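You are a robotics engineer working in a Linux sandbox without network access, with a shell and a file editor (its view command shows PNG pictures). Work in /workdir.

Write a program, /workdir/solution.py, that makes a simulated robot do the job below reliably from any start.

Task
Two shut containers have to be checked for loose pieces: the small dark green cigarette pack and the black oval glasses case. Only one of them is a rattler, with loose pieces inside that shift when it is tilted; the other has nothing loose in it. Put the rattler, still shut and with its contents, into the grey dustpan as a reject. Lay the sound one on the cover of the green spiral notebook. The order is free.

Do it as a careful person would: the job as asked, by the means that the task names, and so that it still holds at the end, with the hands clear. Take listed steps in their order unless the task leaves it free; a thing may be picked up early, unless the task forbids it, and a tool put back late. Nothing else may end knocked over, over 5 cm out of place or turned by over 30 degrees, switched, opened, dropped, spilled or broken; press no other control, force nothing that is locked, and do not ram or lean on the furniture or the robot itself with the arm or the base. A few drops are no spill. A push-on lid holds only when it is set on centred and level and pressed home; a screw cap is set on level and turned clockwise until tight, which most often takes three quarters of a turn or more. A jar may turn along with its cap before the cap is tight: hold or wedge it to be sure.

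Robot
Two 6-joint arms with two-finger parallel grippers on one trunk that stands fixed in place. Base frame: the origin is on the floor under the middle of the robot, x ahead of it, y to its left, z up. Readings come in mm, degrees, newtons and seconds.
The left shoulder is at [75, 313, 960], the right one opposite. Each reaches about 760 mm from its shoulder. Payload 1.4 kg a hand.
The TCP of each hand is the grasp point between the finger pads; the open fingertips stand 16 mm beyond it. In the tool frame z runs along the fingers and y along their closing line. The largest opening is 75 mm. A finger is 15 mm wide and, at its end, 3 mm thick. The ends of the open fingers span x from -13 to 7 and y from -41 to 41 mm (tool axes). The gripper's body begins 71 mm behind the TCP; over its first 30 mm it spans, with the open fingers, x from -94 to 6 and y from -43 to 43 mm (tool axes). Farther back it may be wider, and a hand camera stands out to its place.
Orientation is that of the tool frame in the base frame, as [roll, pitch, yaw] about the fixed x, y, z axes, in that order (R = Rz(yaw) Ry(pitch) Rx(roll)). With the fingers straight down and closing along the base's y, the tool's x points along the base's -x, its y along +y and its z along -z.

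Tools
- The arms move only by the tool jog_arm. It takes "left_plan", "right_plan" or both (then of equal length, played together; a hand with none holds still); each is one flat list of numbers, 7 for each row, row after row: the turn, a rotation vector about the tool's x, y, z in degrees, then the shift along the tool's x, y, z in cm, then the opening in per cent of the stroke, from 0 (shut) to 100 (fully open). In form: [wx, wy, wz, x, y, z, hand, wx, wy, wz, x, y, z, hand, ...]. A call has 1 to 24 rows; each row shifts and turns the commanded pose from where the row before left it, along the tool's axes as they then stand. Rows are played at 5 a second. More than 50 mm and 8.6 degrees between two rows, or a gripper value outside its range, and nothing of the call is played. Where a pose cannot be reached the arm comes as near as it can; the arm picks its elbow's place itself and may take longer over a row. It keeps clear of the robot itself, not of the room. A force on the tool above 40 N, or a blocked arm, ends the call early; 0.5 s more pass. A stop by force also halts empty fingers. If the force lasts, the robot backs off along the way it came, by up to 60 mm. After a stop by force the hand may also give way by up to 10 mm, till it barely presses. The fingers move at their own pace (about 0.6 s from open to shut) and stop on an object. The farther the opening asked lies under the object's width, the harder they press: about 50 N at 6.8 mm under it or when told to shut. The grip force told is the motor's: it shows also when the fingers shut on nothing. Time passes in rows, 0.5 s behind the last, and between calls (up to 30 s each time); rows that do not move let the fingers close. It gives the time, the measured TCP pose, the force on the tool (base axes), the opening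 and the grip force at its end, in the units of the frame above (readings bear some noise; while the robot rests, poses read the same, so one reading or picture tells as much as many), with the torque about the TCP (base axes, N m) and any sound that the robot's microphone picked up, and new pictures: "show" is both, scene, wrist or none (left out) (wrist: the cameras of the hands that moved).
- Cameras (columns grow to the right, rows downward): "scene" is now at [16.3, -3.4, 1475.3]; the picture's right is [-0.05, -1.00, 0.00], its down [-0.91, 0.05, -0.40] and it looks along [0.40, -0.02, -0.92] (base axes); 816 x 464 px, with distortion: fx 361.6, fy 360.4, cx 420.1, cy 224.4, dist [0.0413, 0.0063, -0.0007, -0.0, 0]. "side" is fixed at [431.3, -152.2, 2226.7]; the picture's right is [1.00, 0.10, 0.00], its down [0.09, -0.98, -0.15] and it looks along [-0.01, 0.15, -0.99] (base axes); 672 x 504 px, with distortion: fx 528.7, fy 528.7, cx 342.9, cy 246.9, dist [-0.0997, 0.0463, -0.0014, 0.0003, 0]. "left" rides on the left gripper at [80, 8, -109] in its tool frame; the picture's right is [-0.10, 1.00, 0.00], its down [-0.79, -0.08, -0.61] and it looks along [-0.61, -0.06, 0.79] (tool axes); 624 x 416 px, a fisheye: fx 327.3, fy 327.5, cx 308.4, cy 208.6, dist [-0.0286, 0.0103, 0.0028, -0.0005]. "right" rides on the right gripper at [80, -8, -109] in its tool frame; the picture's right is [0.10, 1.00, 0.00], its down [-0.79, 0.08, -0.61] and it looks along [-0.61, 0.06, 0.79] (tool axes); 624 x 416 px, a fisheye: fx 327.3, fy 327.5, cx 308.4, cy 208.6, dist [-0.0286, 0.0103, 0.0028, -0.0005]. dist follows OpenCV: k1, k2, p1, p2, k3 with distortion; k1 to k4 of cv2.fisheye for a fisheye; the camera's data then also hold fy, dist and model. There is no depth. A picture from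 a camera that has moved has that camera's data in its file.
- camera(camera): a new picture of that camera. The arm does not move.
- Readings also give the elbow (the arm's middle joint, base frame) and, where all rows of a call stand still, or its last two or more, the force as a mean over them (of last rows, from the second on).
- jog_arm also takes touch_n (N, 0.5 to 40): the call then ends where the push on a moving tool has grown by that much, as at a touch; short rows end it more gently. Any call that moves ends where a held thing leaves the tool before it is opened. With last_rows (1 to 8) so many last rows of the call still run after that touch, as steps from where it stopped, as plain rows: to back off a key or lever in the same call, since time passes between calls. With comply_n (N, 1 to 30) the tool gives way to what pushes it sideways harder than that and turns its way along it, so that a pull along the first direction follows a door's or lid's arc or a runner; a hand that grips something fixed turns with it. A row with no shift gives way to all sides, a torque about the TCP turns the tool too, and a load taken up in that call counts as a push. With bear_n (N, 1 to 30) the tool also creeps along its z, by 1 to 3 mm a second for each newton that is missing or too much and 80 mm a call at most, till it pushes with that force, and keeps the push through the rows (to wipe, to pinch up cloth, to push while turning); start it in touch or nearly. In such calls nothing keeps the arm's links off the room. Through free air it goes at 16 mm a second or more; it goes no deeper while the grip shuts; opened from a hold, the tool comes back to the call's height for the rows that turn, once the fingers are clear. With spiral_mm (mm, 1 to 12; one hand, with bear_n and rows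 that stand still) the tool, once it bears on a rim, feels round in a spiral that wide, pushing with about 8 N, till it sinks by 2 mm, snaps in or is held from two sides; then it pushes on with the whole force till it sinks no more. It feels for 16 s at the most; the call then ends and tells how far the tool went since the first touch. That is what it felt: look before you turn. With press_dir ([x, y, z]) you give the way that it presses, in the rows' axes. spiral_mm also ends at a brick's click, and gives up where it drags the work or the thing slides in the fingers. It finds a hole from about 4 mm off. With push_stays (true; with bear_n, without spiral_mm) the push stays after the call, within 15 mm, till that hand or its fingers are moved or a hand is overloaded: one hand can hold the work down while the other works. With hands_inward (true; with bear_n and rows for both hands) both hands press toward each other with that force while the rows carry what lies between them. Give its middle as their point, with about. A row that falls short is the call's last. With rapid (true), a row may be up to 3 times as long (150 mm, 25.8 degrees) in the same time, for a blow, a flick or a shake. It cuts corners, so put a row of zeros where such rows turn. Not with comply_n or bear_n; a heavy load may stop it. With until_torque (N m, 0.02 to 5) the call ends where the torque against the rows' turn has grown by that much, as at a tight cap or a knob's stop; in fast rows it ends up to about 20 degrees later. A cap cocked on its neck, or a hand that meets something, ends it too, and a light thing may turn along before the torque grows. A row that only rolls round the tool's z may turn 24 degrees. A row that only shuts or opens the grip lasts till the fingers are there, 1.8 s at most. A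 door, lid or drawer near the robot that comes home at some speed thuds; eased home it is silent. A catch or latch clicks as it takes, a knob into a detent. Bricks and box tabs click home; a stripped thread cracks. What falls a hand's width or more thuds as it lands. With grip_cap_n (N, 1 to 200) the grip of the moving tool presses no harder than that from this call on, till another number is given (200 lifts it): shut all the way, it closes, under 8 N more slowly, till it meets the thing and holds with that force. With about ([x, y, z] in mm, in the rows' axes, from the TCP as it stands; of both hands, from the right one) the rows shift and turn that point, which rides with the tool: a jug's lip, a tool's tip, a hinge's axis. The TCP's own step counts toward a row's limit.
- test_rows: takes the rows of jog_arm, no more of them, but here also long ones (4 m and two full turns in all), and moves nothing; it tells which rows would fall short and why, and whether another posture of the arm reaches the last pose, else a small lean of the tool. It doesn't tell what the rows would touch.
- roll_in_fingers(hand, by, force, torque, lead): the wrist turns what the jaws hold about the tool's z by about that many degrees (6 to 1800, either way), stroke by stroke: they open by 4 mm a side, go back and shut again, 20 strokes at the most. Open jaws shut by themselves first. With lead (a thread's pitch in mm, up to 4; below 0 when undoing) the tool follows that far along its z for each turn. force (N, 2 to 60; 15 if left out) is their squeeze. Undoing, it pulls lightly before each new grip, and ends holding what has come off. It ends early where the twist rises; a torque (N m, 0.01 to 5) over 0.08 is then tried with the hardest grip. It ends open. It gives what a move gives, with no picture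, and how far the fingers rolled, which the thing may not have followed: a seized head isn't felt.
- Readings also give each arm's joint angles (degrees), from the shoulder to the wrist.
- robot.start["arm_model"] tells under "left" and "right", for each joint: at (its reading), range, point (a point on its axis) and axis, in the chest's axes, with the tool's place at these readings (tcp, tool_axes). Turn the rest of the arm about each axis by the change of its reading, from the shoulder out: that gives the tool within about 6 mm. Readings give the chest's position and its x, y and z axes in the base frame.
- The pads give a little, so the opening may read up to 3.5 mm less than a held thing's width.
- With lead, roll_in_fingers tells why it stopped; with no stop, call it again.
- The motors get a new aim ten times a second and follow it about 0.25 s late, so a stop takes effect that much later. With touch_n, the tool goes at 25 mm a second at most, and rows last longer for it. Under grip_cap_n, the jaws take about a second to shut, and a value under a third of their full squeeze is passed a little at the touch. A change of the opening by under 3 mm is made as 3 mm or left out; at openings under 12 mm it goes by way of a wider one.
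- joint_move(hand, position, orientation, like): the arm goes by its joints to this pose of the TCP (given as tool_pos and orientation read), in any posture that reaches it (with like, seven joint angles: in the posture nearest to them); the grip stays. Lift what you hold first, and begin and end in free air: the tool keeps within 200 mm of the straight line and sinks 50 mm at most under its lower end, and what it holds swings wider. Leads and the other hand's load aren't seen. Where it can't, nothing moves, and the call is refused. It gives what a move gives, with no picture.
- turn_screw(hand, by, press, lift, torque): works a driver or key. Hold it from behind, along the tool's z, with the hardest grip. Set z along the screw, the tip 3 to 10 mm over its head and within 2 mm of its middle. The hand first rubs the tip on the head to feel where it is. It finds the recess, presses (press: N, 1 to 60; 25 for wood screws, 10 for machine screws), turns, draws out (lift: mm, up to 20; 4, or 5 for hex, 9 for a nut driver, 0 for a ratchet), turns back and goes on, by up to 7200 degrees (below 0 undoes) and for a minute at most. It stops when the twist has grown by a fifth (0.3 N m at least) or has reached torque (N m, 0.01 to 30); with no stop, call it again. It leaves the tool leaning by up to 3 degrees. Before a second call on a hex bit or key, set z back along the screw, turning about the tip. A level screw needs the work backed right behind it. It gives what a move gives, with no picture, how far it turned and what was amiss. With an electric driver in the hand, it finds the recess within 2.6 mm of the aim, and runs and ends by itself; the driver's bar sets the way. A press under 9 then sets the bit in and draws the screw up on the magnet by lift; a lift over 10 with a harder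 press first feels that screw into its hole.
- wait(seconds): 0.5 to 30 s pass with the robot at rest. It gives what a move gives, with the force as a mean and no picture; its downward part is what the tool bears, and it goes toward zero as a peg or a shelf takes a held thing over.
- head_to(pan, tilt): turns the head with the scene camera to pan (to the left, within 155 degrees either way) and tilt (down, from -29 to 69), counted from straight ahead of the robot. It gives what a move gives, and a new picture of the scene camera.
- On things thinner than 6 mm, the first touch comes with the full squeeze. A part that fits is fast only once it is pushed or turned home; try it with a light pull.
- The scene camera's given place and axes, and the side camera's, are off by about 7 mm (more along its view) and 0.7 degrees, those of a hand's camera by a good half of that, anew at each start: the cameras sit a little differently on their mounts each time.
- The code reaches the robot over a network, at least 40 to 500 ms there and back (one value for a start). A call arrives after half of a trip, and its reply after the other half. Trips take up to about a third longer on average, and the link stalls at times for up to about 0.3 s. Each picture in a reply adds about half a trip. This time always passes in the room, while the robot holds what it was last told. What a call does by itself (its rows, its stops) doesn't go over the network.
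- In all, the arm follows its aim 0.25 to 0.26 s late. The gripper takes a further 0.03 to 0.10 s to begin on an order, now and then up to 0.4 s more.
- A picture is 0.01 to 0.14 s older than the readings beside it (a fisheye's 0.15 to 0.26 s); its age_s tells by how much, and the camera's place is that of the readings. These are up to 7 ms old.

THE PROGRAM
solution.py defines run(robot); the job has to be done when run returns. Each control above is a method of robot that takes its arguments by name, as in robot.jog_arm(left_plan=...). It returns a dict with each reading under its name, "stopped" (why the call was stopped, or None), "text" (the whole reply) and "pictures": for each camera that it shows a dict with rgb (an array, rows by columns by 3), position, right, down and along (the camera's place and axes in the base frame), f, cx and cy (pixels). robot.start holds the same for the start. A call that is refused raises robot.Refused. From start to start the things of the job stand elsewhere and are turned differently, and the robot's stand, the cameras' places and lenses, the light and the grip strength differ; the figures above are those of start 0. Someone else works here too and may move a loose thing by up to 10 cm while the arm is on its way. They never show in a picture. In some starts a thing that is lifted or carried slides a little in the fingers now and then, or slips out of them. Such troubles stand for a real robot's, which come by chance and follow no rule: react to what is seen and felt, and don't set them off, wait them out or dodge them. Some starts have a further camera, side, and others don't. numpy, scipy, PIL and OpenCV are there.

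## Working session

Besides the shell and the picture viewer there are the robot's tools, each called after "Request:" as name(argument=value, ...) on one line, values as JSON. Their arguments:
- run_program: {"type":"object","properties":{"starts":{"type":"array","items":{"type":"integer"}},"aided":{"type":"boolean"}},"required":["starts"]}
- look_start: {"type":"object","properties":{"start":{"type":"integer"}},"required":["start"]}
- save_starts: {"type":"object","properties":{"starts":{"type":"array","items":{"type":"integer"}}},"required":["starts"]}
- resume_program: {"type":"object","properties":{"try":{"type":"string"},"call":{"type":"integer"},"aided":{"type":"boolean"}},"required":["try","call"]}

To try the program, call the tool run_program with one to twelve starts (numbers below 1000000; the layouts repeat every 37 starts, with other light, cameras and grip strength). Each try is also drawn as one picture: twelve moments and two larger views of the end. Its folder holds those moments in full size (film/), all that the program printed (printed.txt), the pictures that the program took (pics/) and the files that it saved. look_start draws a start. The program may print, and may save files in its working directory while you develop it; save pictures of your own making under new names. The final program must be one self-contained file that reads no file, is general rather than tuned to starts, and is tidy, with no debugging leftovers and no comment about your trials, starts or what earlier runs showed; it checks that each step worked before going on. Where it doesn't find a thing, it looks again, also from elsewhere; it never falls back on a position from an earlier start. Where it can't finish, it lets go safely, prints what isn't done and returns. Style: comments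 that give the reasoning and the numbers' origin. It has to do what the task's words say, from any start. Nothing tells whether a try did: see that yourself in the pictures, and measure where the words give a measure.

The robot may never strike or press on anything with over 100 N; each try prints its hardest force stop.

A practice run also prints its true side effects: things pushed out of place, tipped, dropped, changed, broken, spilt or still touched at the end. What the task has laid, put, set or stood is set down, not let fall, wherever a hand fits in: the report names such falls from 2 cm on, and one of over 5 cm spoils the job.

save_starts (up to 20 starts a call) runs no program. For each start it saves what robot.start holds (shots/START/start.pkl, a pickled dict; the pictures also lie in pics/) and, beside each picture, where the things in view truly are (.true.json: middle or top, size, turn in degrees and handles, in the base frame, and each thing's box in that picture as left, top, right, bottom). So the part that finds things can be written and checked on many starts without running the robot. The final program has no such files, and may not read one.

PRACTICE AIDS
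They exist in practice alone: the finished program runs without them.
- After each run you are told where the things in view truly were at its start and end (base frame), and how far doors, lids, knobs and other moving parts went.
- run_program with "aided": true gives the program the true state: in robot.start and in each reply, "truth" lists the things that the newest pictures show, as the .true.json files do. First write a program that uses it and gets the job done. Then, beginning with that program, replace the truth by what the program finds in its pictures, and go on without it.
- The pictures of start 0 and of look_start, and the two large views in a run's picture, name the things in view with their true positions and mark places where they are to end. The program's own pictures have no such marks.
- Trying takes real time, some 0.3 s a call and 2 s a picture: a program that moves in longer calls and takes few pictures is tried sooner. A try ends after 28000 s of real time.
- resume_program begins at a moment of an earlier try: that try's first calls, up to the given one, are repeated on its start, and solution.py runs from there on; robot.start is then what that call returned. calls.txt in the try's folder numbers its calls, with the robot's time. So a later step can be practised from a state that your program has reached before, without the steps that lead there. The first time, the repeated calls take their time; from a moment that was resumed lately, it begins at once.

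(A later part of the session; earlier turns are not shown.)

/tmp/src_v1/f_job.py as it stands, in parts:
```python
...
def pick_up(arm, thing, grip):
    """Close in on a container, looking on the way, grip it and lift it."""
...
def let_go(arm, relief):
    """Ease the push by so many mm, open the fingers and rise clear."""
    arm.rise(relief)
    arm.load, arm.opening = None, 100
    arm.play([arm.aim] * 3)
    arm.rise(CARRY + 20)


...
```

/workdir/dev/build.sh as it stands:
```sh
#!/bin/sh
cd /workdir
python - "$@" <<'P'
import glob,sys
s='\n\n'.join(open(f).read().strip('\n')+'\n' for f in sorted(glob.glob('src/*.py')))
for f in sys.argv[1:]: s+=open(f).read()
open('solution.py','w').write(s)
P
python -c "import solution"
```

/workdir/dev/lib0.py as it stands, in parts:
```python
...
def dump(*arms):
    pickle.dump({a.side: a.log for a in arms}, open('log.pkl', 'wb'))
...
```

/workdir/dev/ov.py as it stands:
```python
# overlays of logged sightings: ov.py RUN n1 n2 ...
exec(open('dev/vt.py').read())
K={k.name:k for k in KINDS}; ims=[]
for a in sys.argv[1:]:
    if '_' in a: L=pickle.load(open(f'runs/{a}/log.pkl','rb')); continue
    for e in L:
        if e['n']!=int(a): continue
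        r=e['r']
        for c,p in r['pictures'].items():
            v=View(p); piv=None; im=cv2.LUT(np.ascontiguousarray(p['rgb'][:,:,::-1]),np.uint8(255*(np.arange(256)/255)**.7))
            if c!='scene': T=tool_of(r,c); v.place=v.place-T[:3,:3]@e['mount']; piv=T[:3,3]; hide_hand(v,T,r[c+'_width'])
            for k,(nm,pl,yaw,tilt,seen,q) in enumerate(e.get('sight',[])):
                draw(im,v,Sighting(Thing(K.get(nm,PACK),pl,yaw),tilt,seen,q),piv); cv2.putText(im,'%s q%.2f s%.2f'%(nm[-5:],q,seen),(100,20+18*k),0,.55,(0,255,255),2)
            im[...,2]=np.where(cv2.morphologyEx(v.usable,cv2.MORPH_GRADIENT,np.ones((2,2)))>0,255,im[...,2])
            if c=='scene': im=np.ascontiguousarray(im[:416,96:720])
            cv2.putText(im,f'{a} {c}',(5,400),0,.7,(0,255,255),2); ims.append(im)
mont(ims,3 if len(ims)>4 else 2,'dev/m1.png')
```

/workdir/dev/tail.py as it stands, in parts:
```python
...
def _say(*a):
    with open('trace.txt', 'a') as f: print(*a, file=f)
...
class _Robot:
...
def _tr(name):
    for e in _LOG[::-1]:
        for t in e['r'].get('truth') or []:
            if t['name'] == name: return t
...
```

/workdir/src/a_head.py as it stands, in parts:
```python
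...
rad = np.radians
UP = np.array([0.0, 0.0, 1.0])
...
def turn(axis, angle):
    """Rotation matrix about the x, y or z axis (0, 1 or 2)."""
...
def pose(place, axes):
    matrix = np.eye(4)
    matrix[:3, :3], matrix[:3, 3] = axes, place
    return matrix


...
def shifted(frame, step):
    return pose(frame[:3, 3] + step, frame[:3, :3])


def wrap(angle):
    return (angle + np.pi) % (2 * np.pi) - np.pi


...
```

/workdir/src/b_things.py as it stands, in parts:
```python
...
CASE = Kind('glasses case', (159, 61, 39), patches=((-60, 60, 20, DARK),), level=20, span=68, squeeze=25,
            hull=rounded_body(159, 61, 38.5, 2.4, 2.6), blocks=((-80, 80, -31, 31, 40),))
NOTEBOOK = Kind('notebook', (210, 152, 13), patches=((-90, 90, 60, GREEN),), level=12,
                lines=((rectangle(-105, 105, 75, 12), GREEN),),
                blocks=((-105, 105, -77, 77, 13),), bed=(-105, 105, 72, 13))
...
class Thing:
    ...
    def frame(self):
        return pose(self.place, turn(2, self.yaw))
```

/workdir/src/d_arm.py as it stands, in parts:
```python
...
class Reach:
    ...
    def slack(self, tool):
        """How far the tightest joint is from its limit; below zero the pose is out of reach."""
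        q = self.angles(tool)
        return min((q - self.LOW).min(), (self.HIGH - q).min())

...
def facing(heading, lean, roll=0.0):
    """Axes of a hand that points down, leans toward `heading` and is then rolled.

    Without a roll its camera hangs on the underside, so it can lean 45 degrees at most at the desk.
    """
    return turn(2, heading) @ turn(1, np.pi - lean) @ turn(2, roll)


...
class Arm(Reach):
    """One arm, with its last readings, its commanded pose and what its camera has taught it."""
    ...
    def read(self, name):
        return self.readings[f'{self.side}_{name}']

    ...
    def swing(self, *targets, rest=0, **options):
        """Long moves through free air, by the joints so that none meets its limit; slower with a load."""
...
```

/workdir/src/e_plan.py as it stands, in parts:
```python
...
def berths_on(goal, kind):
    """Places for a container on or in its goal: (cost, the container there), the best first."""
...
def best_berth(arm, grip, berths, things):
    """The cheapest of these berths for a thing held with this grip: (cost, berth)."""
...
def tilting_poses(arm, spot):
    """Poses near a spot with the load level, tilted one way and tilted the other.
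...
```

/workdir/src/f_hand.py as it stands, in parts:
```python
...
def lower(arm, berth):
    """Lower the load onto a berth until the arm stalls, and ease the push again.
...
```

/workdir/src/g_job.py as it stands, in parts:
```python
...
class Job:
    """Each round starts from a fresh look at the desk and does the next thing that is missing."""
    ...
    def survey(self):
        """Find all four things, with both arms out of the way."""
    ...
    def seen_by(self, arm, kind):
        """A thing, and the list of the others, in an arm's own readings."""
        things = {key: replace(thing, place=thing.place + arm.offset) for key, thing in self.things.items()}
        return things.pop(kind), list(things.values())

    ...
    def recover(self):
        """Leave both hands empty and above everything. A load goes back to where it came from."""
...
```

Request:
run_program(starts=[5,19,34,16], aided=true)

```text
start 5: the program ran to its end; ended at 240 s after 112 calls; force stops 0; side effects: glasses case was dropped, not set down; glasses case was let fall 23 cm into its place; picture: runs/031_start5/film.png
truly, at the start (base frame, mm): cigarette pack middle [613.0, 287.0, 753.0], turned -107.0 degrees; dustpan middle [423.0, -318.0, 775.0], turned 90.0 degrees; glasses case middle [321.0, 196.0, 763.0], turned -15.0 degrees; notebook middle [530.0, 70.0, 749.0], turned 90.0 degrees; cover of the yellow paperback book middle [648.0, -112.0, 775.0], turned to -0.0 degrees (shut 0.0, open 180.0); front half of the yellow paperback book middle [648.0, -112.0, 772.0], turned to -0.0 degrees (shut 0.0, open 180.0); yellow paperback book middle [648.0, -112.0, 765.0], turned -94.0 degrees; cover of the blue paperback book middle [650.0,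 -115.0, 760.0], turned to -0.0 degrees (shut 0.0, open 180.0); front half of the blue paperback book middle [650.0, -115.0, 756.0], turned to -0.0 degrees (shut 0.0, open 180.0)
truly, at the end (base frame, mm): cigarette pack middle [613.0, 287.0, 753.0], turned -107.0 degrees; dustpan middle [423.0, -318.0, 775.0], turned 90.0 degrees; glasses case middle [475.0, 383.0, 763.0], turned 21.0 degrees; notebook middle [530.0, 70.0, 749.0], turned 90.0 degrees
truly, parts that move: cover of the yellow paperback book turns from 0 (shut) to 180 (open) degrees: -0 at the start, -0 to -0 on the way, -0 at the end; front half of the yellow paperback book turns from 0 (shut) to 180 (open) degrees: -0 at the start, -0 to -0 on the way, -0 at the end; cover of the blue paperback book turns from 0 (shut) to 180 (open) degrees: -0 at the start, -0 to -0 on the way, -0 at the end; front half of the blue paperback book turns from 0 (shut) to 180 (open) degrees: -0 at the start, -0 to -0 on the way, -0 at the end; cigarette pack lid turns from 0 (shut) to 150 (open) degrees: -0 at the start, -0 to -0 on the way, -0 at the end
Looking again: the glasses case has been moved.
Looking again: no arm can take the glasses case to the notebook.
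Looking again: no arm can take the glasses case to the notebook.
Looking again: no arm can take the glasses case to the notebook.
Looking again: no arm can take the glasses case to the notebook.
Looking again: no arm can take the glasses case to the notebook.
Looking again: no arm can take the glasses case to the notebook.
Looking again: no arm can take the glasses case to the notebook.
Looking again: no arm can take the glasses case to the notebook.
Not done: the glasses case is not checked and sorted.
Not done: the cigarette pack is not checked and sorted.

start 19: the program ran to its end; ended at 130 s after 65 calls; force stops 0; side effects: none; picture: runs/031_start19/film.png
truly, at the start (base frame, mm): cigarette pack middle [733.0, 343.0, 753.0], turned 179.0 degrees; dustpan middle [439.0, -239.0, 775.0], turned 91.0 degrees; glasses case middle [444.0, 346.0, 763.0], turned 143.0 degrees; notebook middle [567.0, 128.0, 749.0], turned 84.0 degrees
truly, at the end (base frame, mm): cigarette pack middle [432.0, -208.0, 757.0], turned 48.0 degrees; dustpan middle [439.0, -239.0, 775.0], turned 91.0 degrees; glasses case middle [568.0, 135.0, 776.0], turned 178.0 degrees; notebook middle [567.0, 128.0, 749.0], turned 84.0 degrees
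truly, parts that move: cigarette pack lid turns from 0 (shut) to 150 (open) degrees: -0 at the start, -0 to -0 on the way, -0 at the end; cover of the white paperback book turns from 0 (shut) to 180 (open) degrees: -0 at the start, -0 to -0 on the way, -0 at the end; front half of the white paperback book turns from 0 (shut) to 180 (open) degrees: -0 at the start, -0 to -0 on the way, -0 at the end; cover of the pale pink paperback book turns from 0 (shut) to 180 (open) degrees: -0 at the start, -0 to -0 on the way, -0 at the end; front half of the pale pink paperback book turns from 0 (shut) to 180 (open) degrees: -0 at the start, -0 to -0 on the way, -0 at the end; cover of the yellow paperback book turns from 0 (shut) to 180 (open) degrees: -0 at the start, -0 to -0 on the way, -0 at the end; front half of the yellow paperback book turns from 0 (shut) to 180 (open) degrees: -0 at the start, -0 to -0 on the way, -0 at the end; cover of the blue paperback book turns from 0 (shut) to 180 (open) degrees: -0 at the start, -0 to -0 on the way, -0 at the end
Tilted the glasses case: nothing was heard or felt.
Tilted the cigarette pack: nothing was heard or felt.
Done: the glasses case lies on the notebook and the cigarette pack lies in the dustpan.

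start 34: the program ran to its end; ended at 260 s after 137 calls; force stops 0; side effects: none; picture: runs/031_start34/film.png
truly, at the start (base frame, mm): cigarette pack middle [800.0, 342.0, 753.0], turned -86.0 degrees; dustpan middle [427.0, -325.0, 775.0], turned -101.0 degrees; glasses case middle [391.0, 227.0, 763.0], turned -88.0 degrees; notebook middle [503.0, 19.0, 749.0], turned 76.0 degrees
truly, at the end (base frame, mm): cigarette pack middle [423.0, -382.0, 757.0], turned -95.0 degrees; dustpan middle [429.0, -320.0, 775.0], turned -101.0 degrees; glasses case middle [490.0, 40.0, 776.0], turned -22.0 degrees; notebook middle [503.0, 19.0, 749.0], turned 77.0 degrees; cigarette pack lid middle [465.0, -385.0, 760.0], turned to 0.0 degrees (shut 0.0, open 150.0)
truly, parts that move: cigarette pack lid turns from 0 (shut) to 150 (open) degrees: -0 at the start, -0 to 0.7 on the way, 0 at the end; cover of the pale pink paperback book turns from 0 (shut) to 180 (open) degrees: -0 at the start, -0 to -0 on the way, -0 at the end; front half of the pale pink paperback book turns from 0 (shut) to 180 (open) degrees: -0 at the start, -0 to -0 on the way, -0 at the end; cover of the white paperback book turns from 0 (shut) to 180 (open) degrees: -0 at the start, -0 to -0 on the way, -0 at the end; front half of the white paperback book turns from 0 (shut) to 180 (open) degrees: -0 at the start, -0 to -0 on the way, -0 at the end; cover of the black paperback book turns from 0 (shut) to 180 (open) degrees: -0 at the start, -0 to -0 on the way, -0 at the end; front half of the black paperback book turns from 0 (shut) to 180 (open) degrees: -0 at the start, -0 to -0 on the way, -0 at the end; cover of the yellow paperback book turns from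 0 (shut) to 180 (open) degrees: -0 at the start, -0 to -0 on the way, -0 at the end
Looking again: the left hand does not see the glasses case where it was.
Looking again: left arm: the glasses case is no longer in the fingers.
Tilted the glasses case: nothing was heard or felt.
Tilted the cigarette pack: nothing was heard or felt.
Done: the glasses case lies on the notebook and the cigarette pack lies in the dustpan.

start 16: the program ran to its end; ended at 209 s after 92 calls; force stops 0; side effects: glasses case is still touched; picture: runs/031_start16/film.png
truly, at the start (base frame, mm): cigarette pack middle [582.0, 526.0, 753.0], turned 97.0 degrees; dustpan middle [760.0, -209.0, 775.0], turned -48.0 degrees; glasses case middle [284.0, 161.0, 763.0], turned 123.0 degrees; notebook middle [573.0, 37.0, 749.0], turned 54.0 degrees; cigarette pack lid middle [541.0, 521.0, 756.0], turned to -0.0 degrees (shut 0.0, open 150.0)
truly, at the end (base frame, mm): cigarette pack middle [582.0, 526.0, 753.0], turned 97.0 degrees; dustpan middle [760.0, -209.0, 775.0], turned -48.0 degrees; glasses case middle [438.0, 4.0, 838.0], turned -133.0 degrees; notebook middle [574.0, 37.0, 749.0], turned 54.0 degrees; cover of the yellow paperback book middle [856.0, 61.0, 775.0], turned to -0.0 degrees (shut 0.0, open 180.0); front half of the yellow paperback book middle [856.0, 61.0, 772.0], turned to -0.0 degrees (shut 0.0, open 180.0); yellow paperback book middle [856.0, 61.0, 765.0], turned -49.0 degrees; cover of the blue paperback book middle [859.0, 60.0, 760.0], turned to -0.0 degrees (shut 0.0, open 180.0); front half of the blue paperback book middle [859.0, 60.0, 756.0], turned to -0.0 degrees (shut 0.0, open 180.0); blue paperback book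 middle [859.0, 60.0, 747.0], turned -41.0 degrees
truly, parts that move: cigarette pack lid turns from 0 (shut) to 150 (open) degrees: -0 at the start, -0 to -0 on the way, -0 at the end; cover of the black paperback book turns from 0 (shut) to 180 (open) degrees: -0 at the start, -0 to -0 on the way, -0 at the end; front half of the black paperback book turns from 0 (shut) to 180 (open) degrees: -0 at the start, -0 to -0 on the way, -0 at the end; cover of the yellow paperback book turns from 0 (shut) to 180 (open) degrees: -0 at the start, -0 to -0 on the way, -0 at the end; front half of the yellow paperback book turns from 0 (shut) to 180 (open) degrees: -0 at the start, -0 to -0 on the way, -0 at the end; cover of the blue paperback book turns from 0 (shut) to 180 (open) degrees: -0 at the start, -0 to -0 on the way, -0 at the end; front half of the blue paperback book turns from 0 (shut) to 180 (open) degrees: -0 at the start, -0 to -0 on the way, -0 at the end
Looking again: the fingers did not get down beside the glasses case.
Tilted the glasses case: nothing was heard or felt.
Looking again: the left hand does not see the glasses case where it was.
Looking again: the left hand does not see the glasses case where it was.
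Looking again: the right hand does not see the glasses case where it was.
Looking again: the left hand does not see the glasses case where it was.
Looking again: the left hand does not see the glasses case where it was.
Looking again: the left hand does not see the glasses case where it was.
Looking again: the left hand does not see the glasses case where it was.
Looking again: the glasses case has been moved.
Not done: the glasses case is not set down at its goal.
Not done: the cigarette pack is not checked and sorted.
```

```bash
cd /workdir; cat > dev/tr.sh <<'E'
#!/bin/sh
# tr.sh RUN FROM TO : trace lines
grep -v "see notebook\|see dustpan" runs/$1/trace.txt | cut -c1-${4:-140} | awk -v a=$2 -v b=$3 '$1 ~ /^[0-9]+$/ {n=$1} n>=a && n<=b'
E
chmod +x dev/tr.sh; dev/tr.sh 031_start5 9 36; echo; dev/tr.sh 031_start16 3 48
```

```text
9 l t16.6 n3 at[323 195 762] err[-1 -3 11] e138 F[-5 1 18] w59.7 g21 T[326 191 763] t15  
10 l t17.9 n4 at[319 200 838] err[-5 1 -8] e132 F[1 -1 -4] w60.5 g28 T[322 196 838] t15  
== signs_of_loose_pieces
11 l t20.0 n7 at[462 118 853] err[-3 5 -0] e80 F[-5 3 -1] w59.7 g24 T[461 115 851] t8  
   held [5.5 -0.0 28.1] False TRUE dz 21 t8
12 l t24.3 n18 at[463 113 856] err[-1 -0 3] e78 F[-0 1 -1] w59.7 g24 T[463 110 854] t8  
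   held [6.1 -0.0 28.0] False TRUE dz 22 t8
13 l t28.5 n18 at[461 115 854] err[-4 2 0] e79 F[-4 3 -1] w59.7 g24 T[460 112 852] t9  
   held [6.0 -0.0 28.1] False TRUE dz 21 t9
14 l t32.8 n18 at[461 114 853] err[-3 2 0] e79 F[-5 2 0] w59.1 g21 T[461 112 846] t5  
   held [6.4 0.0 33.5] True TRUE dz 27 t5
15 l t35.0 n6 at[516 80 862] err[-4 3 0] e54 F[-5 3 -2] w59.1 g21 T[518 75 855] t8  
   held [6.6 -0.0 34.7] True TRUE dz 27 t8
   goals moved False
17 l t36.3 n3 at[522 75 810] err[-1 1 5] e60 F[-2 2 0] w59.1 g21 T[525 71 803] t7  
   goals moved False
== lower case [526 77 749] 180
19 l t37.2 n1 at[518 76 800] err[-2 0 4] e62 F[-2 1 2] w59.1 g21 T[521 72 793] t8  
20 l t38.0 n1 at[520 75 790] err[-1 -1 3] e62 F[7 -3 0] w59.1 g21 T[522 72 783] t8  
21 l t38.7 n1 at[519 77 783] err[-1 -1 5] e63 F[3 -2 2] w59.1 g22 T[521 72 776] t8  
22 l t39.5 n1 at[519 77 783] err[-1 -1 14] e63 F[1 0 6] w59.1 g21 T[521 72 776] t8  
23 l t40.3 n1 at[519 77 783] err[-1 -0 23] e63 F[-3 2 9] w59.1 g21 T[522 72 776] t7  
24 l t41.0 n1 at[520 77 783] err[-0 -0 11] e63 F[-3 2 5] w59.1 g21 T[522 72 776] t7  
  -> -0.29
25 l t42.0 n2 at[520 77 779] err[-0 -1 7] e63 F[-2 1 2] w68.2 g0 T[522 69 776] t15  
26 l t43.7 n6 at[517 80 861] err[-3 2 -11] e50 F[-4 2 -3] w68.2 g0 T[522 74 776] t1  
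== survey
27 l t47.1 n14 at[146 572 1003] err[-1 4 -1] e87 F[2 7 4] w75.0 g0 T[522 74 776] t1  
   see pack [628 282 743] -17 q0.96 s1.00 [0.0 0.0] TRUE [613 287 753] -107.0 t0
   see case [540 74 743] 176 q0.94 s1.00 [0.0 0.0] TRUE [522 74 776] -4.0 t1
   plan left lean 20 shift 0 case [526 77 749] 180
== pick_up case [522 78 749] 176
29 l t53.4 n13 at[466 81 868] err[-4 -1 1] e81 F[-6 4 -0] w75.0 g0 T[522 74 776] t1  
   see case [525 84 746] -1 q0.92 s1.00 [0.7 -1.6] TRUE [522 74 776] -4.0 t1
30 l t55.0 n4 at[507 86 825] err[-3 0 3] e70 F[-4 2 0] w67.9 g0 T[546 99 776] t0  
   see case [548 108 748] 179 q0.87 s0.85 [0.6 -1.5] TRUE [546 99 776] -4.0 t0
!! pick_up the glasses case has been moved
== recover
31 l t56.3 n3 at[507 88 853] err[-3 1 -12] e64 F[0 -0 -3] w67.9 g0 T[546 99 776] t0  
== survey
32 l t59.6 n14 at[147 571 1005] err[0 3 1] e87 F[1 2 -1] w74.9 g0 T[546 99 776] t0  
   see pack [628 282 743] -17 q0.98 s1.00 [0.0 0.0] TRUE [613 287 753] -107.0 t0
   see case [565 100 743] 176 q0.91 s1.00 [0.0 0.0] TRUE [546 99 776] -4.0 t0
   plan left lean 20 shift 0 case [528 83 746] -180
== pick_up case [549 109 746] 176
34 l t65.7 n13 at[494 112 864] err[-3 -1 -0] e77 F[-4 2 0] w74.9 g0 T[546 99 776] t0  
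   see case [548 108 747] -1 q0.92 s1.00 [0.7 -1.6] TRUE [546 99 776] -4.0 t0
35 l t67.2 n4 at[530 110 825] err[-3 -0 2] e65 F[-6 2 0] w68.5 g0 T[546 99 776] t0  
   see case [549 105 750] -1 q0.90 s1.00 [0.5 -2.0] TRUE [546 99 776] -4.0 t0
36 l t68.5 n3 at[541 106 798] err[-3 -1 3] e60 F[-7 3 0] w68.5 g0 T[546 99 776] t0  
   see case [549 105 752] -1 q0.82 s1.00 [0.4 -2.6] TRUE [546 99 776] -4.0 t0

4 l t11.5 n11 at[257 226 854] err[0 2 0] e151 F[3 -0 1] w75.0 g0 T[284 161 763] t1  
   see case [281 157 737] 122 q0.97 s1.00 [-0.1 0.6] TRUE [284 161 763] 123.0 t1
5 l t13.4 n5 at[267 180 812] err[1 0 2] e154 F[0 2 2] w68.0 g0 T[284 161 763] t1  
   see case [284 159 738] 122 q0.89 s1.00 [-1.0 0.7] TRUE [284 161 763] 123.0 t1
6 l t14.8 n3 at[275 171 781] err[-1 1 1] e154 F[-1 2 2] w68.0 g0 T[284 161 763] t1  
   see case [286 160 738] 123 q0.87 s0.97 [-0.9 0.3] TRUE [284 161 763] 124.0 t1
7 l t15.9 n1 at[277 170 782] err[-2 1 -1] e154 F[-2 -0 1] w68.0 g0 T[284 161 763] t1  
8 l t17.3 n4 at[285 163 759] err[-2 4 0] e152 F[-1 1 3] w68.0 g0 T[287 163 763] t10  
9 l t19.3 n3 at[287 162 760] err[-0 2 1] e152 F[-1 1 3] w59.8 g23 T[286 162 763] t8  
10 l t21.2 n4 at[282 163 849] err[-5 4 -5] e144 F[0 1 -3] w59.2 g23 T[280 163 849] t6  
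== signs_of_loose_pieces
11 l t23.2 n6 at[475 64 849] err[-3 2 -0] e82 F[-6 3 -0] w59.2 g22 T[473 62 849] t6  
   held [2.7 -0.0 25.0] False TRUE dz 20 t6
12 l t28.2 n21 at[474 67 849] err[-4 5 -0] e83 F[-4 3 -0] w59.0 g22 T[474 64 840] t6  
   held [5.8 0.0 34.5] True TRUE dz 28 t6
13 l t30.4 n5 at[563 40 866] err[-1 4 1] e45 F[-8 4 -2] w59.0 g22 T[565 37 856] t8  
   held [6.3 -0.0 34.9] True TRUE dz 29 t8
   goals moved False
15 l t32.0 n3 at[564 34 810] err[-1 3 4] e53 F[-2 3 1] w59.0 g22 T[566 32 802] t8  
   goals moved False
== lower case [569 32 750] 144
17 l t33.1 n1 at[562 36 799] err[-3 3 2] e53 F[-3 2 2] w59.0 g22 T[564 33 790] t7  
18 l t34.0 n1 at[566 35 791] err[-1 2 3] e55 F[5 -2 1] w59.0 g22 T[567 32 782] t8  
19 l t34.8 n1 at[565 35 786] err[-1 2 7] e56 F[-10 5 2] w59.0 g22 T[567 32 778] t7  
20 l t35.6 n1 at[566 35 785] err[1 1 15] e55 F[-9 5 4] w59.0 g22 T[567 32 777] t7  
21 l t36.5 n1 at[566 34 784] err[1 -0 23] e56 F[-6 4 8] w59.0 g22 T[568 32 776] t6  
22 l t37.4 n1 at[566 34 785] err[2 0 12] e56 F[2 -0 3] w59.0 g22 T[568 32 776] t6  
  -> 0.04
23 l t39.0 n2 at[566 34 785] err[2 0 12] e56 F[0 0 -1] w68.0 g0 T[569 33 776] t11  
24 l t40.9 n6 at[563 36 858] err[-1 2 -15] e40 F[-1 1 -3] w68.0 g0 T[570 34 776] t15  
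== survey
25 l t44.7 n16 at[150 572 1003] err[3 4 -1] e87 F[3 6 2] w75.0 g0 T[570 34 776] t15  
   see pack [594 536 743] -173 q0.87 s1.00 [0.0 0.0] TRUE [582 526 753] 97.0 t0
   see case [589 39 743] 144 q0.94 s1.00 [0.0 0.0] TRUE [570 34 776] 145.0 t15
   plan left lean 28 shift 0 case [569 32 750] 144
== pick_up case [568 26 750] 144
27 l t51.1 n14 at[514 63 864] err[-1 -1 3] e77 F[-4 2 1] w75.0 g0 T[570 34 776] t15  
   see case [574 34 748] 143 q0.92 s1.00 [0.4 -0.2] TRUE [570 34 776] 145.0 t15
28 l t52.8 n4 at[553 52 822] err[0 -1 4] e64 F[-10 4 0] w68.0 g0 T[570 34 776] t15  
   see case [573 36 751] 143 q0.85 s1.00 [0.2 -0.6] TRUE [570 34 776] 145.0 t15
29 l t54.4 n3 at[563 45 795] err[0 1 4] e58 F[-9 4 1] w68.0 g0 T[570 34 776] t15  
   see case [573 36 753] 143 q0.77 s0.99 [0.2 -0.9] TRUE [570 34 776] 145.0 t15
30 l t56.0 n4 at[578 35 786] err[5 0 16] e51 F[-13 6 4] w68.0 g1 T[575 35 777] t17  
31 l t56.9 n1 at[578 34 784] err[11 -1 27] e50 F[-8 4 5] w68.2 g1 T[576 35 777] t20  
!! pick_up the fingers did not get down beside the glasses case
== recover
32 l t58.7 n5 at[568 40 829] err[0 5 -12] e40 F[-8 4 -1] w68.0 g0 T[576 34 776] t15  
== survey
33 l t62.5 n16 at[151 571 1001] err[4 3 -2] e87 F[3 6 2] w75.0 g0 T[576 34 776] t15  
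   see pack [594 536 743] -173 q0.87 s1.00 [0.0 0.0] TRUE [582 526 753] 97.0 t0
   see case [596 39 743] 138 q0.98 s1.00 [0.0 0.0] TRUE [576 34 776] 139.0 t15
   plan left lean 35 shift 0 case [575 40 748] 144
== pick_up case [580 34 748] 138
35 l t68.7 n14 at[528 86 858] err[4 2 8] e88 F[-2 -0 2] w75.0 g0 T[576 34 776] t15  
   see case [579 34 750] 137 q0.88 s1.00 [-0.0 -1.2] TRUE [576 34 776] 139.0 t15
36 l t70.3 n4 at[553 59 816] err[2 4 4] e75 F[-6 3 1] w68.0 g0 T[576 34 776] t15  
   see case [578 33 752] 137 q0.85 s1.00 [0.1 -1.5] TRUE [576 34 776] 139.0 t15
37 l t71.8 n3 at[567 44 796] err[3 4 4] e68 F[-2 2 2] w68.0 g0 T[576 34 776] t15  
   see case [577 33 754] 137 q0.74 s0.98 [-0.6 -1.8] TRUE [576 34 776] 139.0 t15
38 l t72.8 n1 at[566 44 796] err[3 4 3] e68 F[-2 1 1] w68.0 g0 T[576 34 776] t15  
39 l t74.3 n4 at[578 31 776] err[4 2 6] e60 F[-12 7 2] w68.0 g0 T[576 34 776] t15  
40 l t75.2 n1 at[578 30 776] err[5 -0 9] e60 F[3 -1 1] w68.0 g0 T[576 34 776] t15  
41 l t76.9 n3 at[579 31 777] err[5 0 9] e60 F[-4 3 1] w60.0 g23 T[575 33 776] t12  
42 l t78.3 n4 at[570 35 846] err[-3 5 -17] e52 F[-1 2 -4] w60.0 g23 T[566 37 844] t13  
== signs_of_loose_pieces
43 l t79.5 n2 at[570 39 838] err[-5 1 -13] e56 F[6 -3 -2] w60.0 g23 T[564 38 836] t13  
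   held [0.5 -0.0 25.8] False TRUE dz 21 t13
45 l t86.3 n27 at[573 43 850] err[-2 4 -1] e56 F[-5 2 -0] w60.0 g23 T[569 45 850] t13  
   held [-0.2 -0.0 25.4] False TRUE dz 20 t13
46 l t90.9 n19 at[570 41 849] err[-5 3 -2] e57 F[-7 3 -0] w59.0 g25 T[565 42 847] t10  
  -> 0.36
47 l t92.5 n2 at[571 45 842] err[-3 5 -13] e59 F[5 -1 -1] w59.0 g25 T[567 47 840] t10  
   held [0.2 -0.0 26.4] False TRUE dz 22 t10
   goals moved False
```

```bash
cd /workdir && dev/tr.sh 031_start5 36 64 | grep -v "see pack"; echo; dev/tr.sh 031_start16 48 60| grep -v "see pack"; dev/tr.sh 031_start5 7 8
```

```text
36 l t68.5 n3 at[541 106 798] err[-3 -1 3] e60 F[-7 3 0] w68.5 g0 T[546 99 776] t0  
   see case [549 105 752] -1 q0.82 s1.00 [0.4 -2.6] TRUE [546 99 776] -4.0 t0
37 l t70.0 n4 at[551 104 775] err[-2 -1 7] e56 F[-10 3 1] w68.5 g0 T[546 96 776] t12  
38 l t70.8 n1 at[551 104 775] err[-0 -2 10] e56 F[-7 3 1] w68.5 g0 T[546 95 776] t12  
39 l t72.4 n3 at[552 103 775] err[1 -3 10] e55 F[-3 0 3] w59.9 g23 T[548 97 776] t12  
40 l t74.3 n4 at[544 107 848] err[-6 1 -12] e44 F[-0 0 -3] w59.4 g24 T[540 101 846] t11  
== signs_of_loose_pieces
41 l t75.6 n3 at[531 91 840] err[-3 2 -11] e50 F[7 -3 -1] w59.4 g24 T[526 85 838] t10  
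   held [0.9 -0.0 27.2] False TRUE dz 22 t10
42 l t80.8 n23 at[529 89 850] err[-5 1 -1] e51 F[-6 3 -2] w58.9 g26 T[527 84 842] t7  
   held [2.9 0.0 34.1] True TRUE dz 28 t7
43 l t82.4 n3 at[521 84 849] err[-3 3 -11] e54 F[7 -3 -2] w58.9 g26 T[520 79 840] t8  
   held [3.3 -0.0 34.6] True TRUE dz 29 t8
   goals moved False
45 l t83.8 n3 at[527 79 818] err[-0 0 4] e62 F[-2 1 2] w58.9 g26 T[526 74 811] t7  
   goals moved False
== lower case [527 82 747] -180
47 l t84.7 n1 at[522 82 808] err[-2 1 2] e63 F[-8 5 0] w58.9 g26 T[520 77 800] t8  
48 l t85.4 n1 at[524 81 801] err[-2 -0 4] e63 F[-1 0 0] w58.9 g26 T[523 76 793] t8  
49 l t86.2 n1 at[522 82 788] err[-4 1 0] e63 F[-9 4 0] w58.9 g26 T[520 77 780] t8  
50 l t86.9 n1 at[528 81 784] err[-1 -0 5] e64 F[1 -0 4] w58.9 g26 T[526 75 777] t7  
51 l t87.8 n1 at[527 79 783] err[2 -3 13] e64 F[-8 5 4] w58.9 g26 T[526 75 776] t7  
52 l t88.5 n1 at[527 79 783] err[2 -3 22] e64 F[-10 6 7] w58.9 g26 T[526 75 776] t7  
53 l t89.3 n1 at[527 79 784] err[2 -3 11] e64 F[-4 3 2] w58.9 g26 T[526 75 776] t7  
  -> 2.44
54 l t90.5 n2 at[528 80 784] err[3 -2 11] e64 F[-2 1 3] w67.9 g0 T[527 72 776] t11  
55 l t92.2 n6 at[519 84 858] err[-6 2 -15] e52 F[0 0 -3] w67.9 g0 T[522 76 847] t3  
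== survey
56 l t95.6 n14 at[144 569 1002] err[-3 2 -2] e88 F[2 4 -0] w74.9 g0 T[137 581 986] t16  
   see case [484 -156 743] 0 q0.44 s1.00 [0.0 0.0] TRUE [139 584 985] 68.0 t18
   see case [107 382 743] 163 q0.50 s1.00 [0.0 0.0] TRUE [138 584 985] 68.0 t18
   see case [456 -164 743] 0 q0.41 s1.00 [0.0 0.0] TRUE [138 584 985] 68.0 t18
60 l t104.1 n12 at[512 200 1017] err[-8 0 -6] e77 F[-4 2 -2] w74.9 g0 T[516 189 1014] t17  
61 l t107.1 n12 at[146 570 1002] err[-1 2 -1] e88 F[2 3 0] w74.9 g0 T[138 581 986] t19  
   see case [804 -440 734] 118 q0.51 s1.00 [0.0 0.0] TRUE [516 189 1014] 2.0 t17
62 r t110.1 n12 at[520 -200 1027] err[0 -0 4] e76 F[-6 -1 -3] w75.0 g0 T[138 582 986] t19  
63 r t113.2 n12 at[151 -569 1005] err[4 -1 1] e87 F[3 -6 3] w75.0 g0 T[139 582 985] t19  
   see case [916 -263 743] 33 q0.52 s1.00 [0.0 0.0] TRUE [138 582 986] 74.0 t19
== recover
== survey
   see case [460 -174 743] -0 q0.40 s1.00 [0.0 0.0] TRUE [139 582 985] 73.0 t19
   see case [107 383 743] 163 q0.51 s1.00 [0.0 0.0] TRUE [139 582 985] 72.0 t20
   see case [460 -182 743] -0 q0.41 s1.00 [0.0 0.0] TRUE [140 584 985] 68.0 t21

49 l t94.1 n3 at[578 38 816] err[1 2 4] e65 F[0 0 2] w59.0 g26 T[574 40 815] t9  
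   goals moved False
== lower case [574 41 750] 144
51 l t95.3 n1 at[570 42 802] err[-2 3 -1] e66 F[-11 5 0] w59.0 g25 T[566 43 800] t10  
52 l t96.2 n1 at[573 41 792] err[-4 4 -1] e66 F[-1 1 -1] w59.0 g25 T[568 42 791] t10  
53 l t97.0 n1 at[573 41 783] err[-5 3 -2] e66 F[-7 4 0] w59.0 g25 T[568 42 782] t10  
54 l t97.9 n1 at[578 38 780] err[-0 1 4] e66 F[1 -0 2] w59.0 g25 T[574 40 779] t9  
55 l t98.7 n1 at[581 37 777] err[2 0 10] e66 F[-2 2 4] w59.0 g25 T[576 39 776] t9  
56 l t99.6 n1 at[581 38 778] err[2 1 -1] e66 F[3 -1 -1] w59.0 g24 T[576 39 776] t9  
  -> 1.04
57 l t100.8 n2 at[581 38 777] err[2 1 -1] e66 F[-0 0 -0] w68.0 g0 T[578 41 776] t8  
58 l t102.7 n6 at[575 41 859] err[-4 4 -20] e56 F[-2 2 -2] w68.0 g0 T[575 42 851] t1  
== survey
59 l t106.5 n16 at[150 572 1000] err[3 4 -3] e87 F[1 0 -1] w75.0 g0 T[139 579 987] t32  
   see case [507 -188 743] 134 q0.73 s1.00 [0.0 0.0] TRUE [139 580 986] -110.0 t33
   plan left lean 45 shift 0 case [574 40 750] 144
== pick_up case [501 -192 737] 134
7 l t14.0 n4 at[318 197 761] err[-3 -1 6] e139 F[-5 1 8] w68.0 g0 T[321 191 764] t17  
8 l t14.8 n1 at[320 196 761] err[-4 -2 11] e139 F[-7 2 15] w67.9 g0 T[323 190 764] t17  
```

```bash
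cd /workdir && python dev/ov.py 031_start5 8 11 15 031_start16 8 29 30 39 47 57 | tail -3
```

```text
(no output)
```

View /workdir/dev/m1.png

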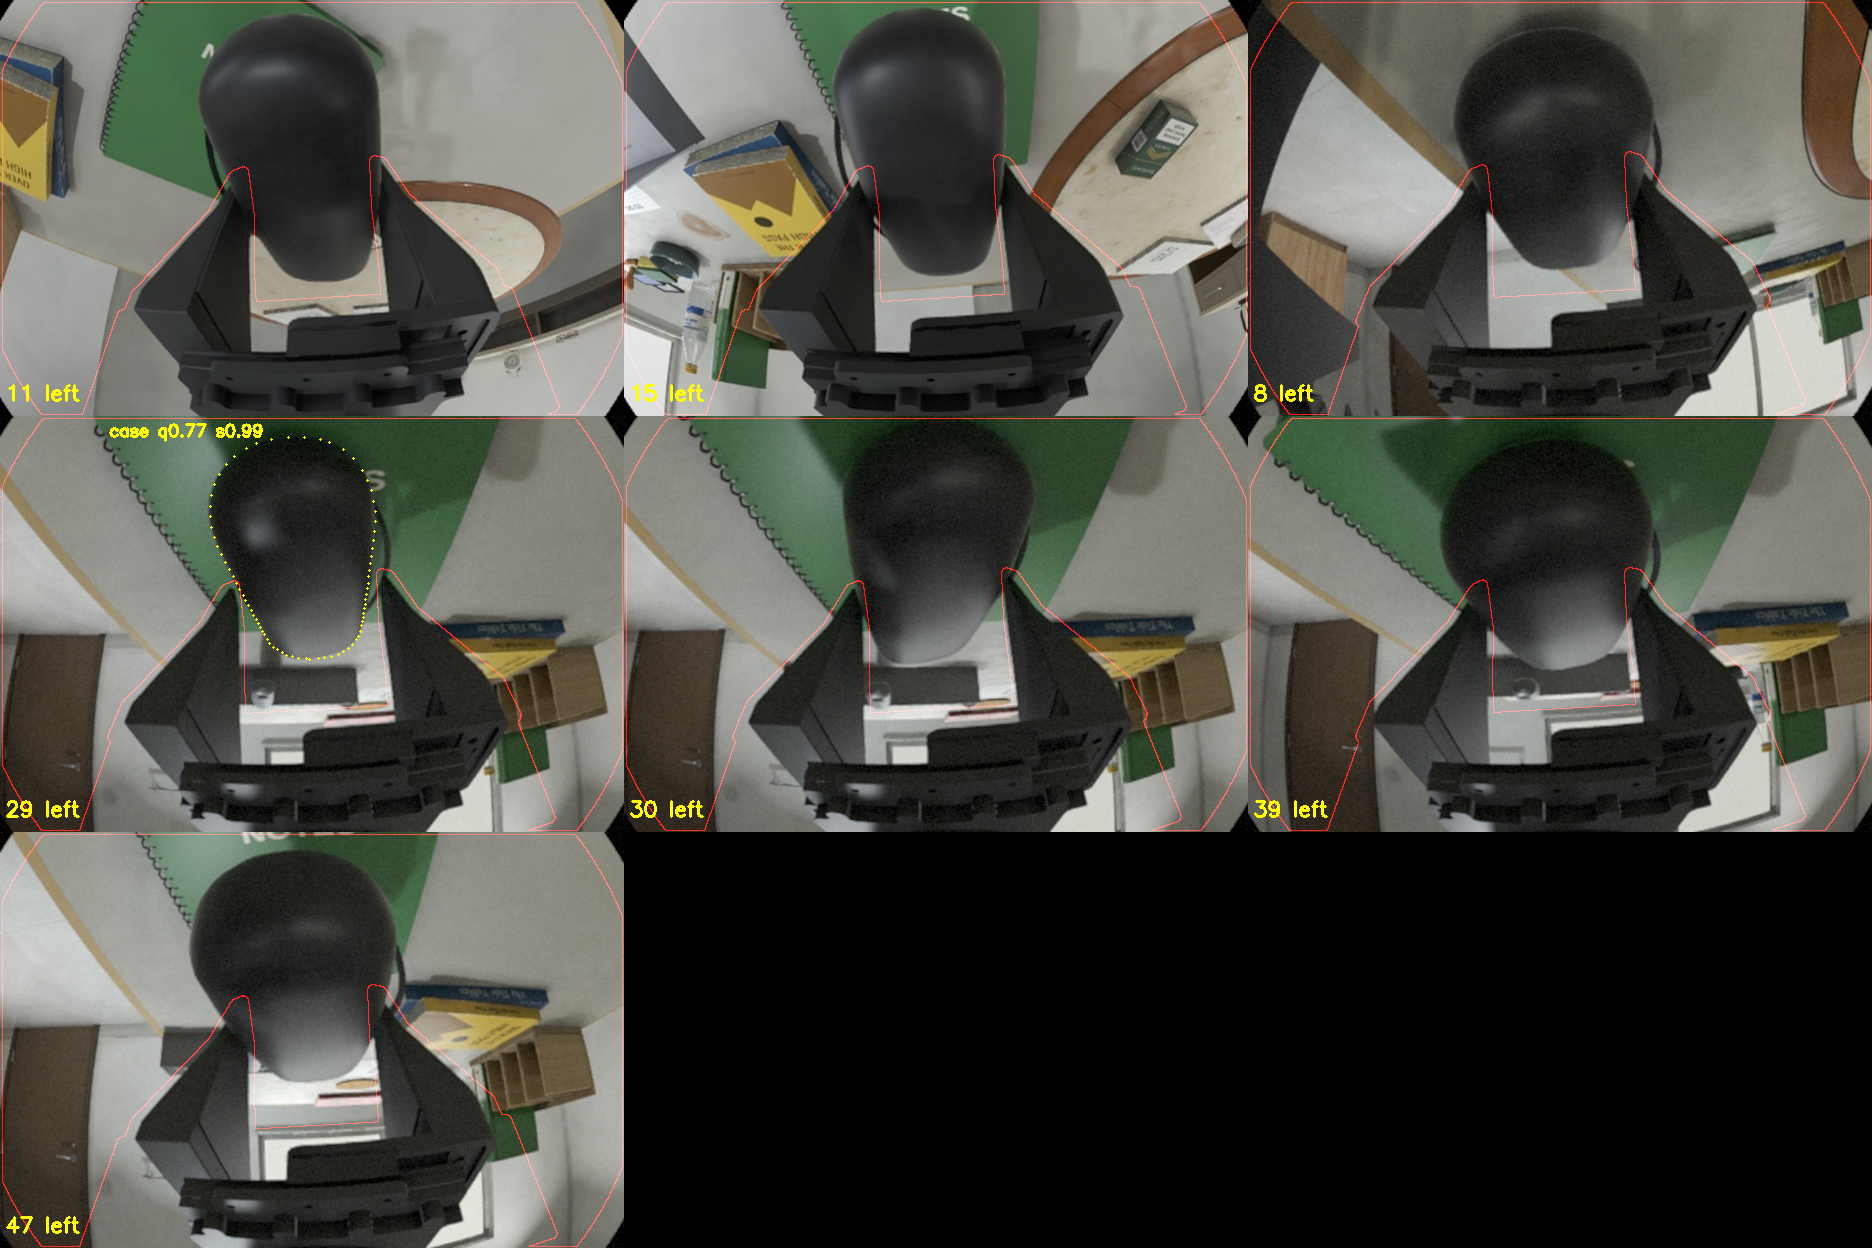

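```bash
cd /workdir
cat > dev/e18.py <<'E'
def run(robot):
    robot=_Robot(robot)
    try:
        J=Job(robot); arm=J.arms[0]; Arm.holds=lambda a,k: 38<a.read('width')<74.6
        for c,sq in ((25,25),(15,25),(0,25),(35,25),(25,45)):
            _say('######## c',c,'squeeze',sq)
            for attempt in range(2):
              try:
                J.survey(); t,_=J.seen_by(arm,CASE); K=replace(CASE,span=75,squeeze=sq)
                yaw=t.yaw if abs(wrap(t.yaw-rad(_tr(CASE.name)['yaw'])))<1.5 else t.yaw+np.pi
                t=replace(t,kind=K,yaw=yaw); nb=J.seen_by(arm,NOTEBOOK)[0]
                y=-(42-.0046*c*c-30.3)/2; sh=c+14 if c else 3
                G=[pose(turn(2,e)@[-sh,0,20]+[0,y,0],facing(e,rad(28))) for e in (0,np.pi)]
                g=max(G,key=lambda g:arm.slack(t.frame@g))
                pick_up(arm,t,g)
                b=best_berth(arm,arm.grip,berths_on(nb,K),[])[1]
                level,*ends=tilting_poses(arm,b.place)
                arm.swing(level,show=True)
                for e in ends: arm.swing(e); arm.swing(level,show=True)
                arm.swing(shifted(b.frame@arm.grip,30*UP)); lower(arm,b); let_go(arm); break
              except Trouble as e:
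                _say('TROUBLE',e); J.recover()
    finally: _pickle.dump(_LOG, open('log.pkl', 'wb'))
E
dev/build.sh dev/tail.py dev/e18.py
```

```text
(no output)
```

Request:
run_program(starts=[12,1], aided=true)

```text
start 12: the program ran to its end; ended at 172 s after 95 calls; force stops 0; side effects: none; picture: runs/032_start12/film.png
truly, at the start (base frame, mm): cigarette pack middle [560.0, 356.0, 753.0], turned -155.0 degrees; dustpan middle [395.0, -313.0, 775.0], turned 85.0 degrees; glasses case middle [351.0, 252.0, 763.0], turned -106.0 degrees; notebook middle [548.0, 146.0, 749.0], turned 81.0 degrees; cover of the yellow paperback book middle [648.0, -62.0, 775.0], turned to -0.0 degrees (shut 0.0, open 180.0); front half of the yellow paperback book middle [648.0, -62.0, 772.0], turned to -0.0 degrees (shut 0.0, open 180.0); yellow paperback book middle [648.0, -62.0, 765.0], turned -94.0 degrees; cover of the blue paperback book middle [650.0, -65.0, 760.0], turned to -0.0 degrees (shut 0.0, open 180.0)
truly, at the end (base frame, mm): cigarette pack middle [560.0, 356.0, 753.0], turned -155.0 degrees; dustpan middle [395.0, -313.0, 775.0], turned 85.0 degrees; glasses case middle [558.0, 144.0, 776.0], turned 167.0 degrees; notebook middle [548.0, 145.0, 749.0], turned 81.0 degrees; cigarette pack lid middle [578.0, 319.0, 756.0], turned to -0.0 degrees (shut 0.0, open 150.0); cover of the yellow paperback book middle [648.0, -62.0, 775.0], turned to -0.0 degrees (shut 0.0, open 180.0); front half of the yellow paperback book middle [648.0, -62.0, 772.0], turned to -0.0 degrees (shut 0.0, open 180.0); yellow paperback book middle [648.0, -62.0, 765.0], turned -94.0 degrees; cover of the blue paperback book middle [650.0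, -65.0, 760.0], turned to -0.0 degrees (shut 0.0, open 180.0); front half of the blue paperback book middle [650.0, -65.0, 756.0], turned to -0.0 degrees (shut 0.0, open 180.0); blue paperback book middle [650.0, -65.0, 747.0], turned -86.0 degrees
truly, parts that move: cover of the yellow paperback book turns from 0 (shut) to 180 (open) degrees: -0 at the start, -0 to -0 on the way, -0 at the end; front half of the yellow paperback book turns from 0 (shut) to 180 (open) degrees: -0 at the start, -0 to -0 on the way, -0 at the end; cover of the blue paperback book turns from 0 (shut) to 180 (open) degrees: -0 at the start, -0 to -0 on the way, -0 at the end; cigarette pack lid turns from 0 (shut) to 150 (open) degrees: -0 at the start, -0 to -0 on the way, -0 at the end; front half of the blue paperback book turns from 0 (shut) to 180 (open) degrees: -0 at the start, -0 to -0 on the way, -0 at the end

start 1: the program ran to its end; ended at 207 s after 108 calls; force stops 0; side effects: none; picture: runs/032_start1/film.png
truly, at the start (base frame, mm): cigarette pack middle [776.0, 307.0, 753.0], turned -4.0 degrees; dustpan middle [437.0, -358.0, 775.0], turned 89.0 degrees; glasses case middle [374.0, 56.0, 763.0], turned -161.0 degrees; notebook middle [590.0, -35.0, 749.0], turned 85.0 degrees
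truly, at the end (base frame, mm): cigarette pack middle [776.0, 307.0, 753.0], turned -4.0 degrees; dustpan middle [437.0, -358.0, 775.0], turned 89.0 degrees; glasses case middle [599.0, -33.0, 776.0], turned 165.0 degrees; notebook middle [590.0, -35.0, 749.0], turned 85.0 degrees; cover of the yellow paperback book middle [698.0, -212.0, 775.0], turned to -0.0 degrees (shut 0.0, open 180.0); front half of the yellow paperback book middle [698.0, -212.0, 772.0], turned to -0.0 degrees (shut 0.0, open 180.0); yellow paperback book middle [698.0, -212.0, 765.0], turned -94.0 degrees; cover of the blue paperback book middle [700.0, -215.0, 760.0], turned to -0.0 degrees (shut 0.0, open 180.0); front half of the blue paperback book middle [700.0, -215.0, 756.0], turned to -0.0 degrees (shut 0.0, open 180.0); blue paperback book middle [700.0, -215.0, 747.0], turned -86.0 degrees; cigarette pack lid middle [779.0, 349.0, 756.0], turned to -0.0 degrees (shut 0.0, open 150.0)
truly, parts that move: cover of the yellow paperback book turns from 0 (shut) to 180 (open) degrees: -0 at the start, -0 to -0 on the way, -0 at the end; front half of the yellow paperback book turns from 0 (shut) to 180 (open) degrees: -0 at the start, -0 to -0 on the way, -0 at the end; cover of the blue paperback book turns from 0 (shut) to 180 (open) degrees: -0 at the start, -0 to -0 on the way, -0 at the end; front half of the blue paperback book turns from 0 (shut) to 180 (open) degrees: -0 at the start, -0 to -0 on the way, -0 at the end; cigarette pack lid turns from 0 (shut) to 150 (open) degrees: -0 at the start, -0 to -0 on the way, -0 at the end
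While clearing the left hand: left arm: the glasses case is no longer in the fingers.
```

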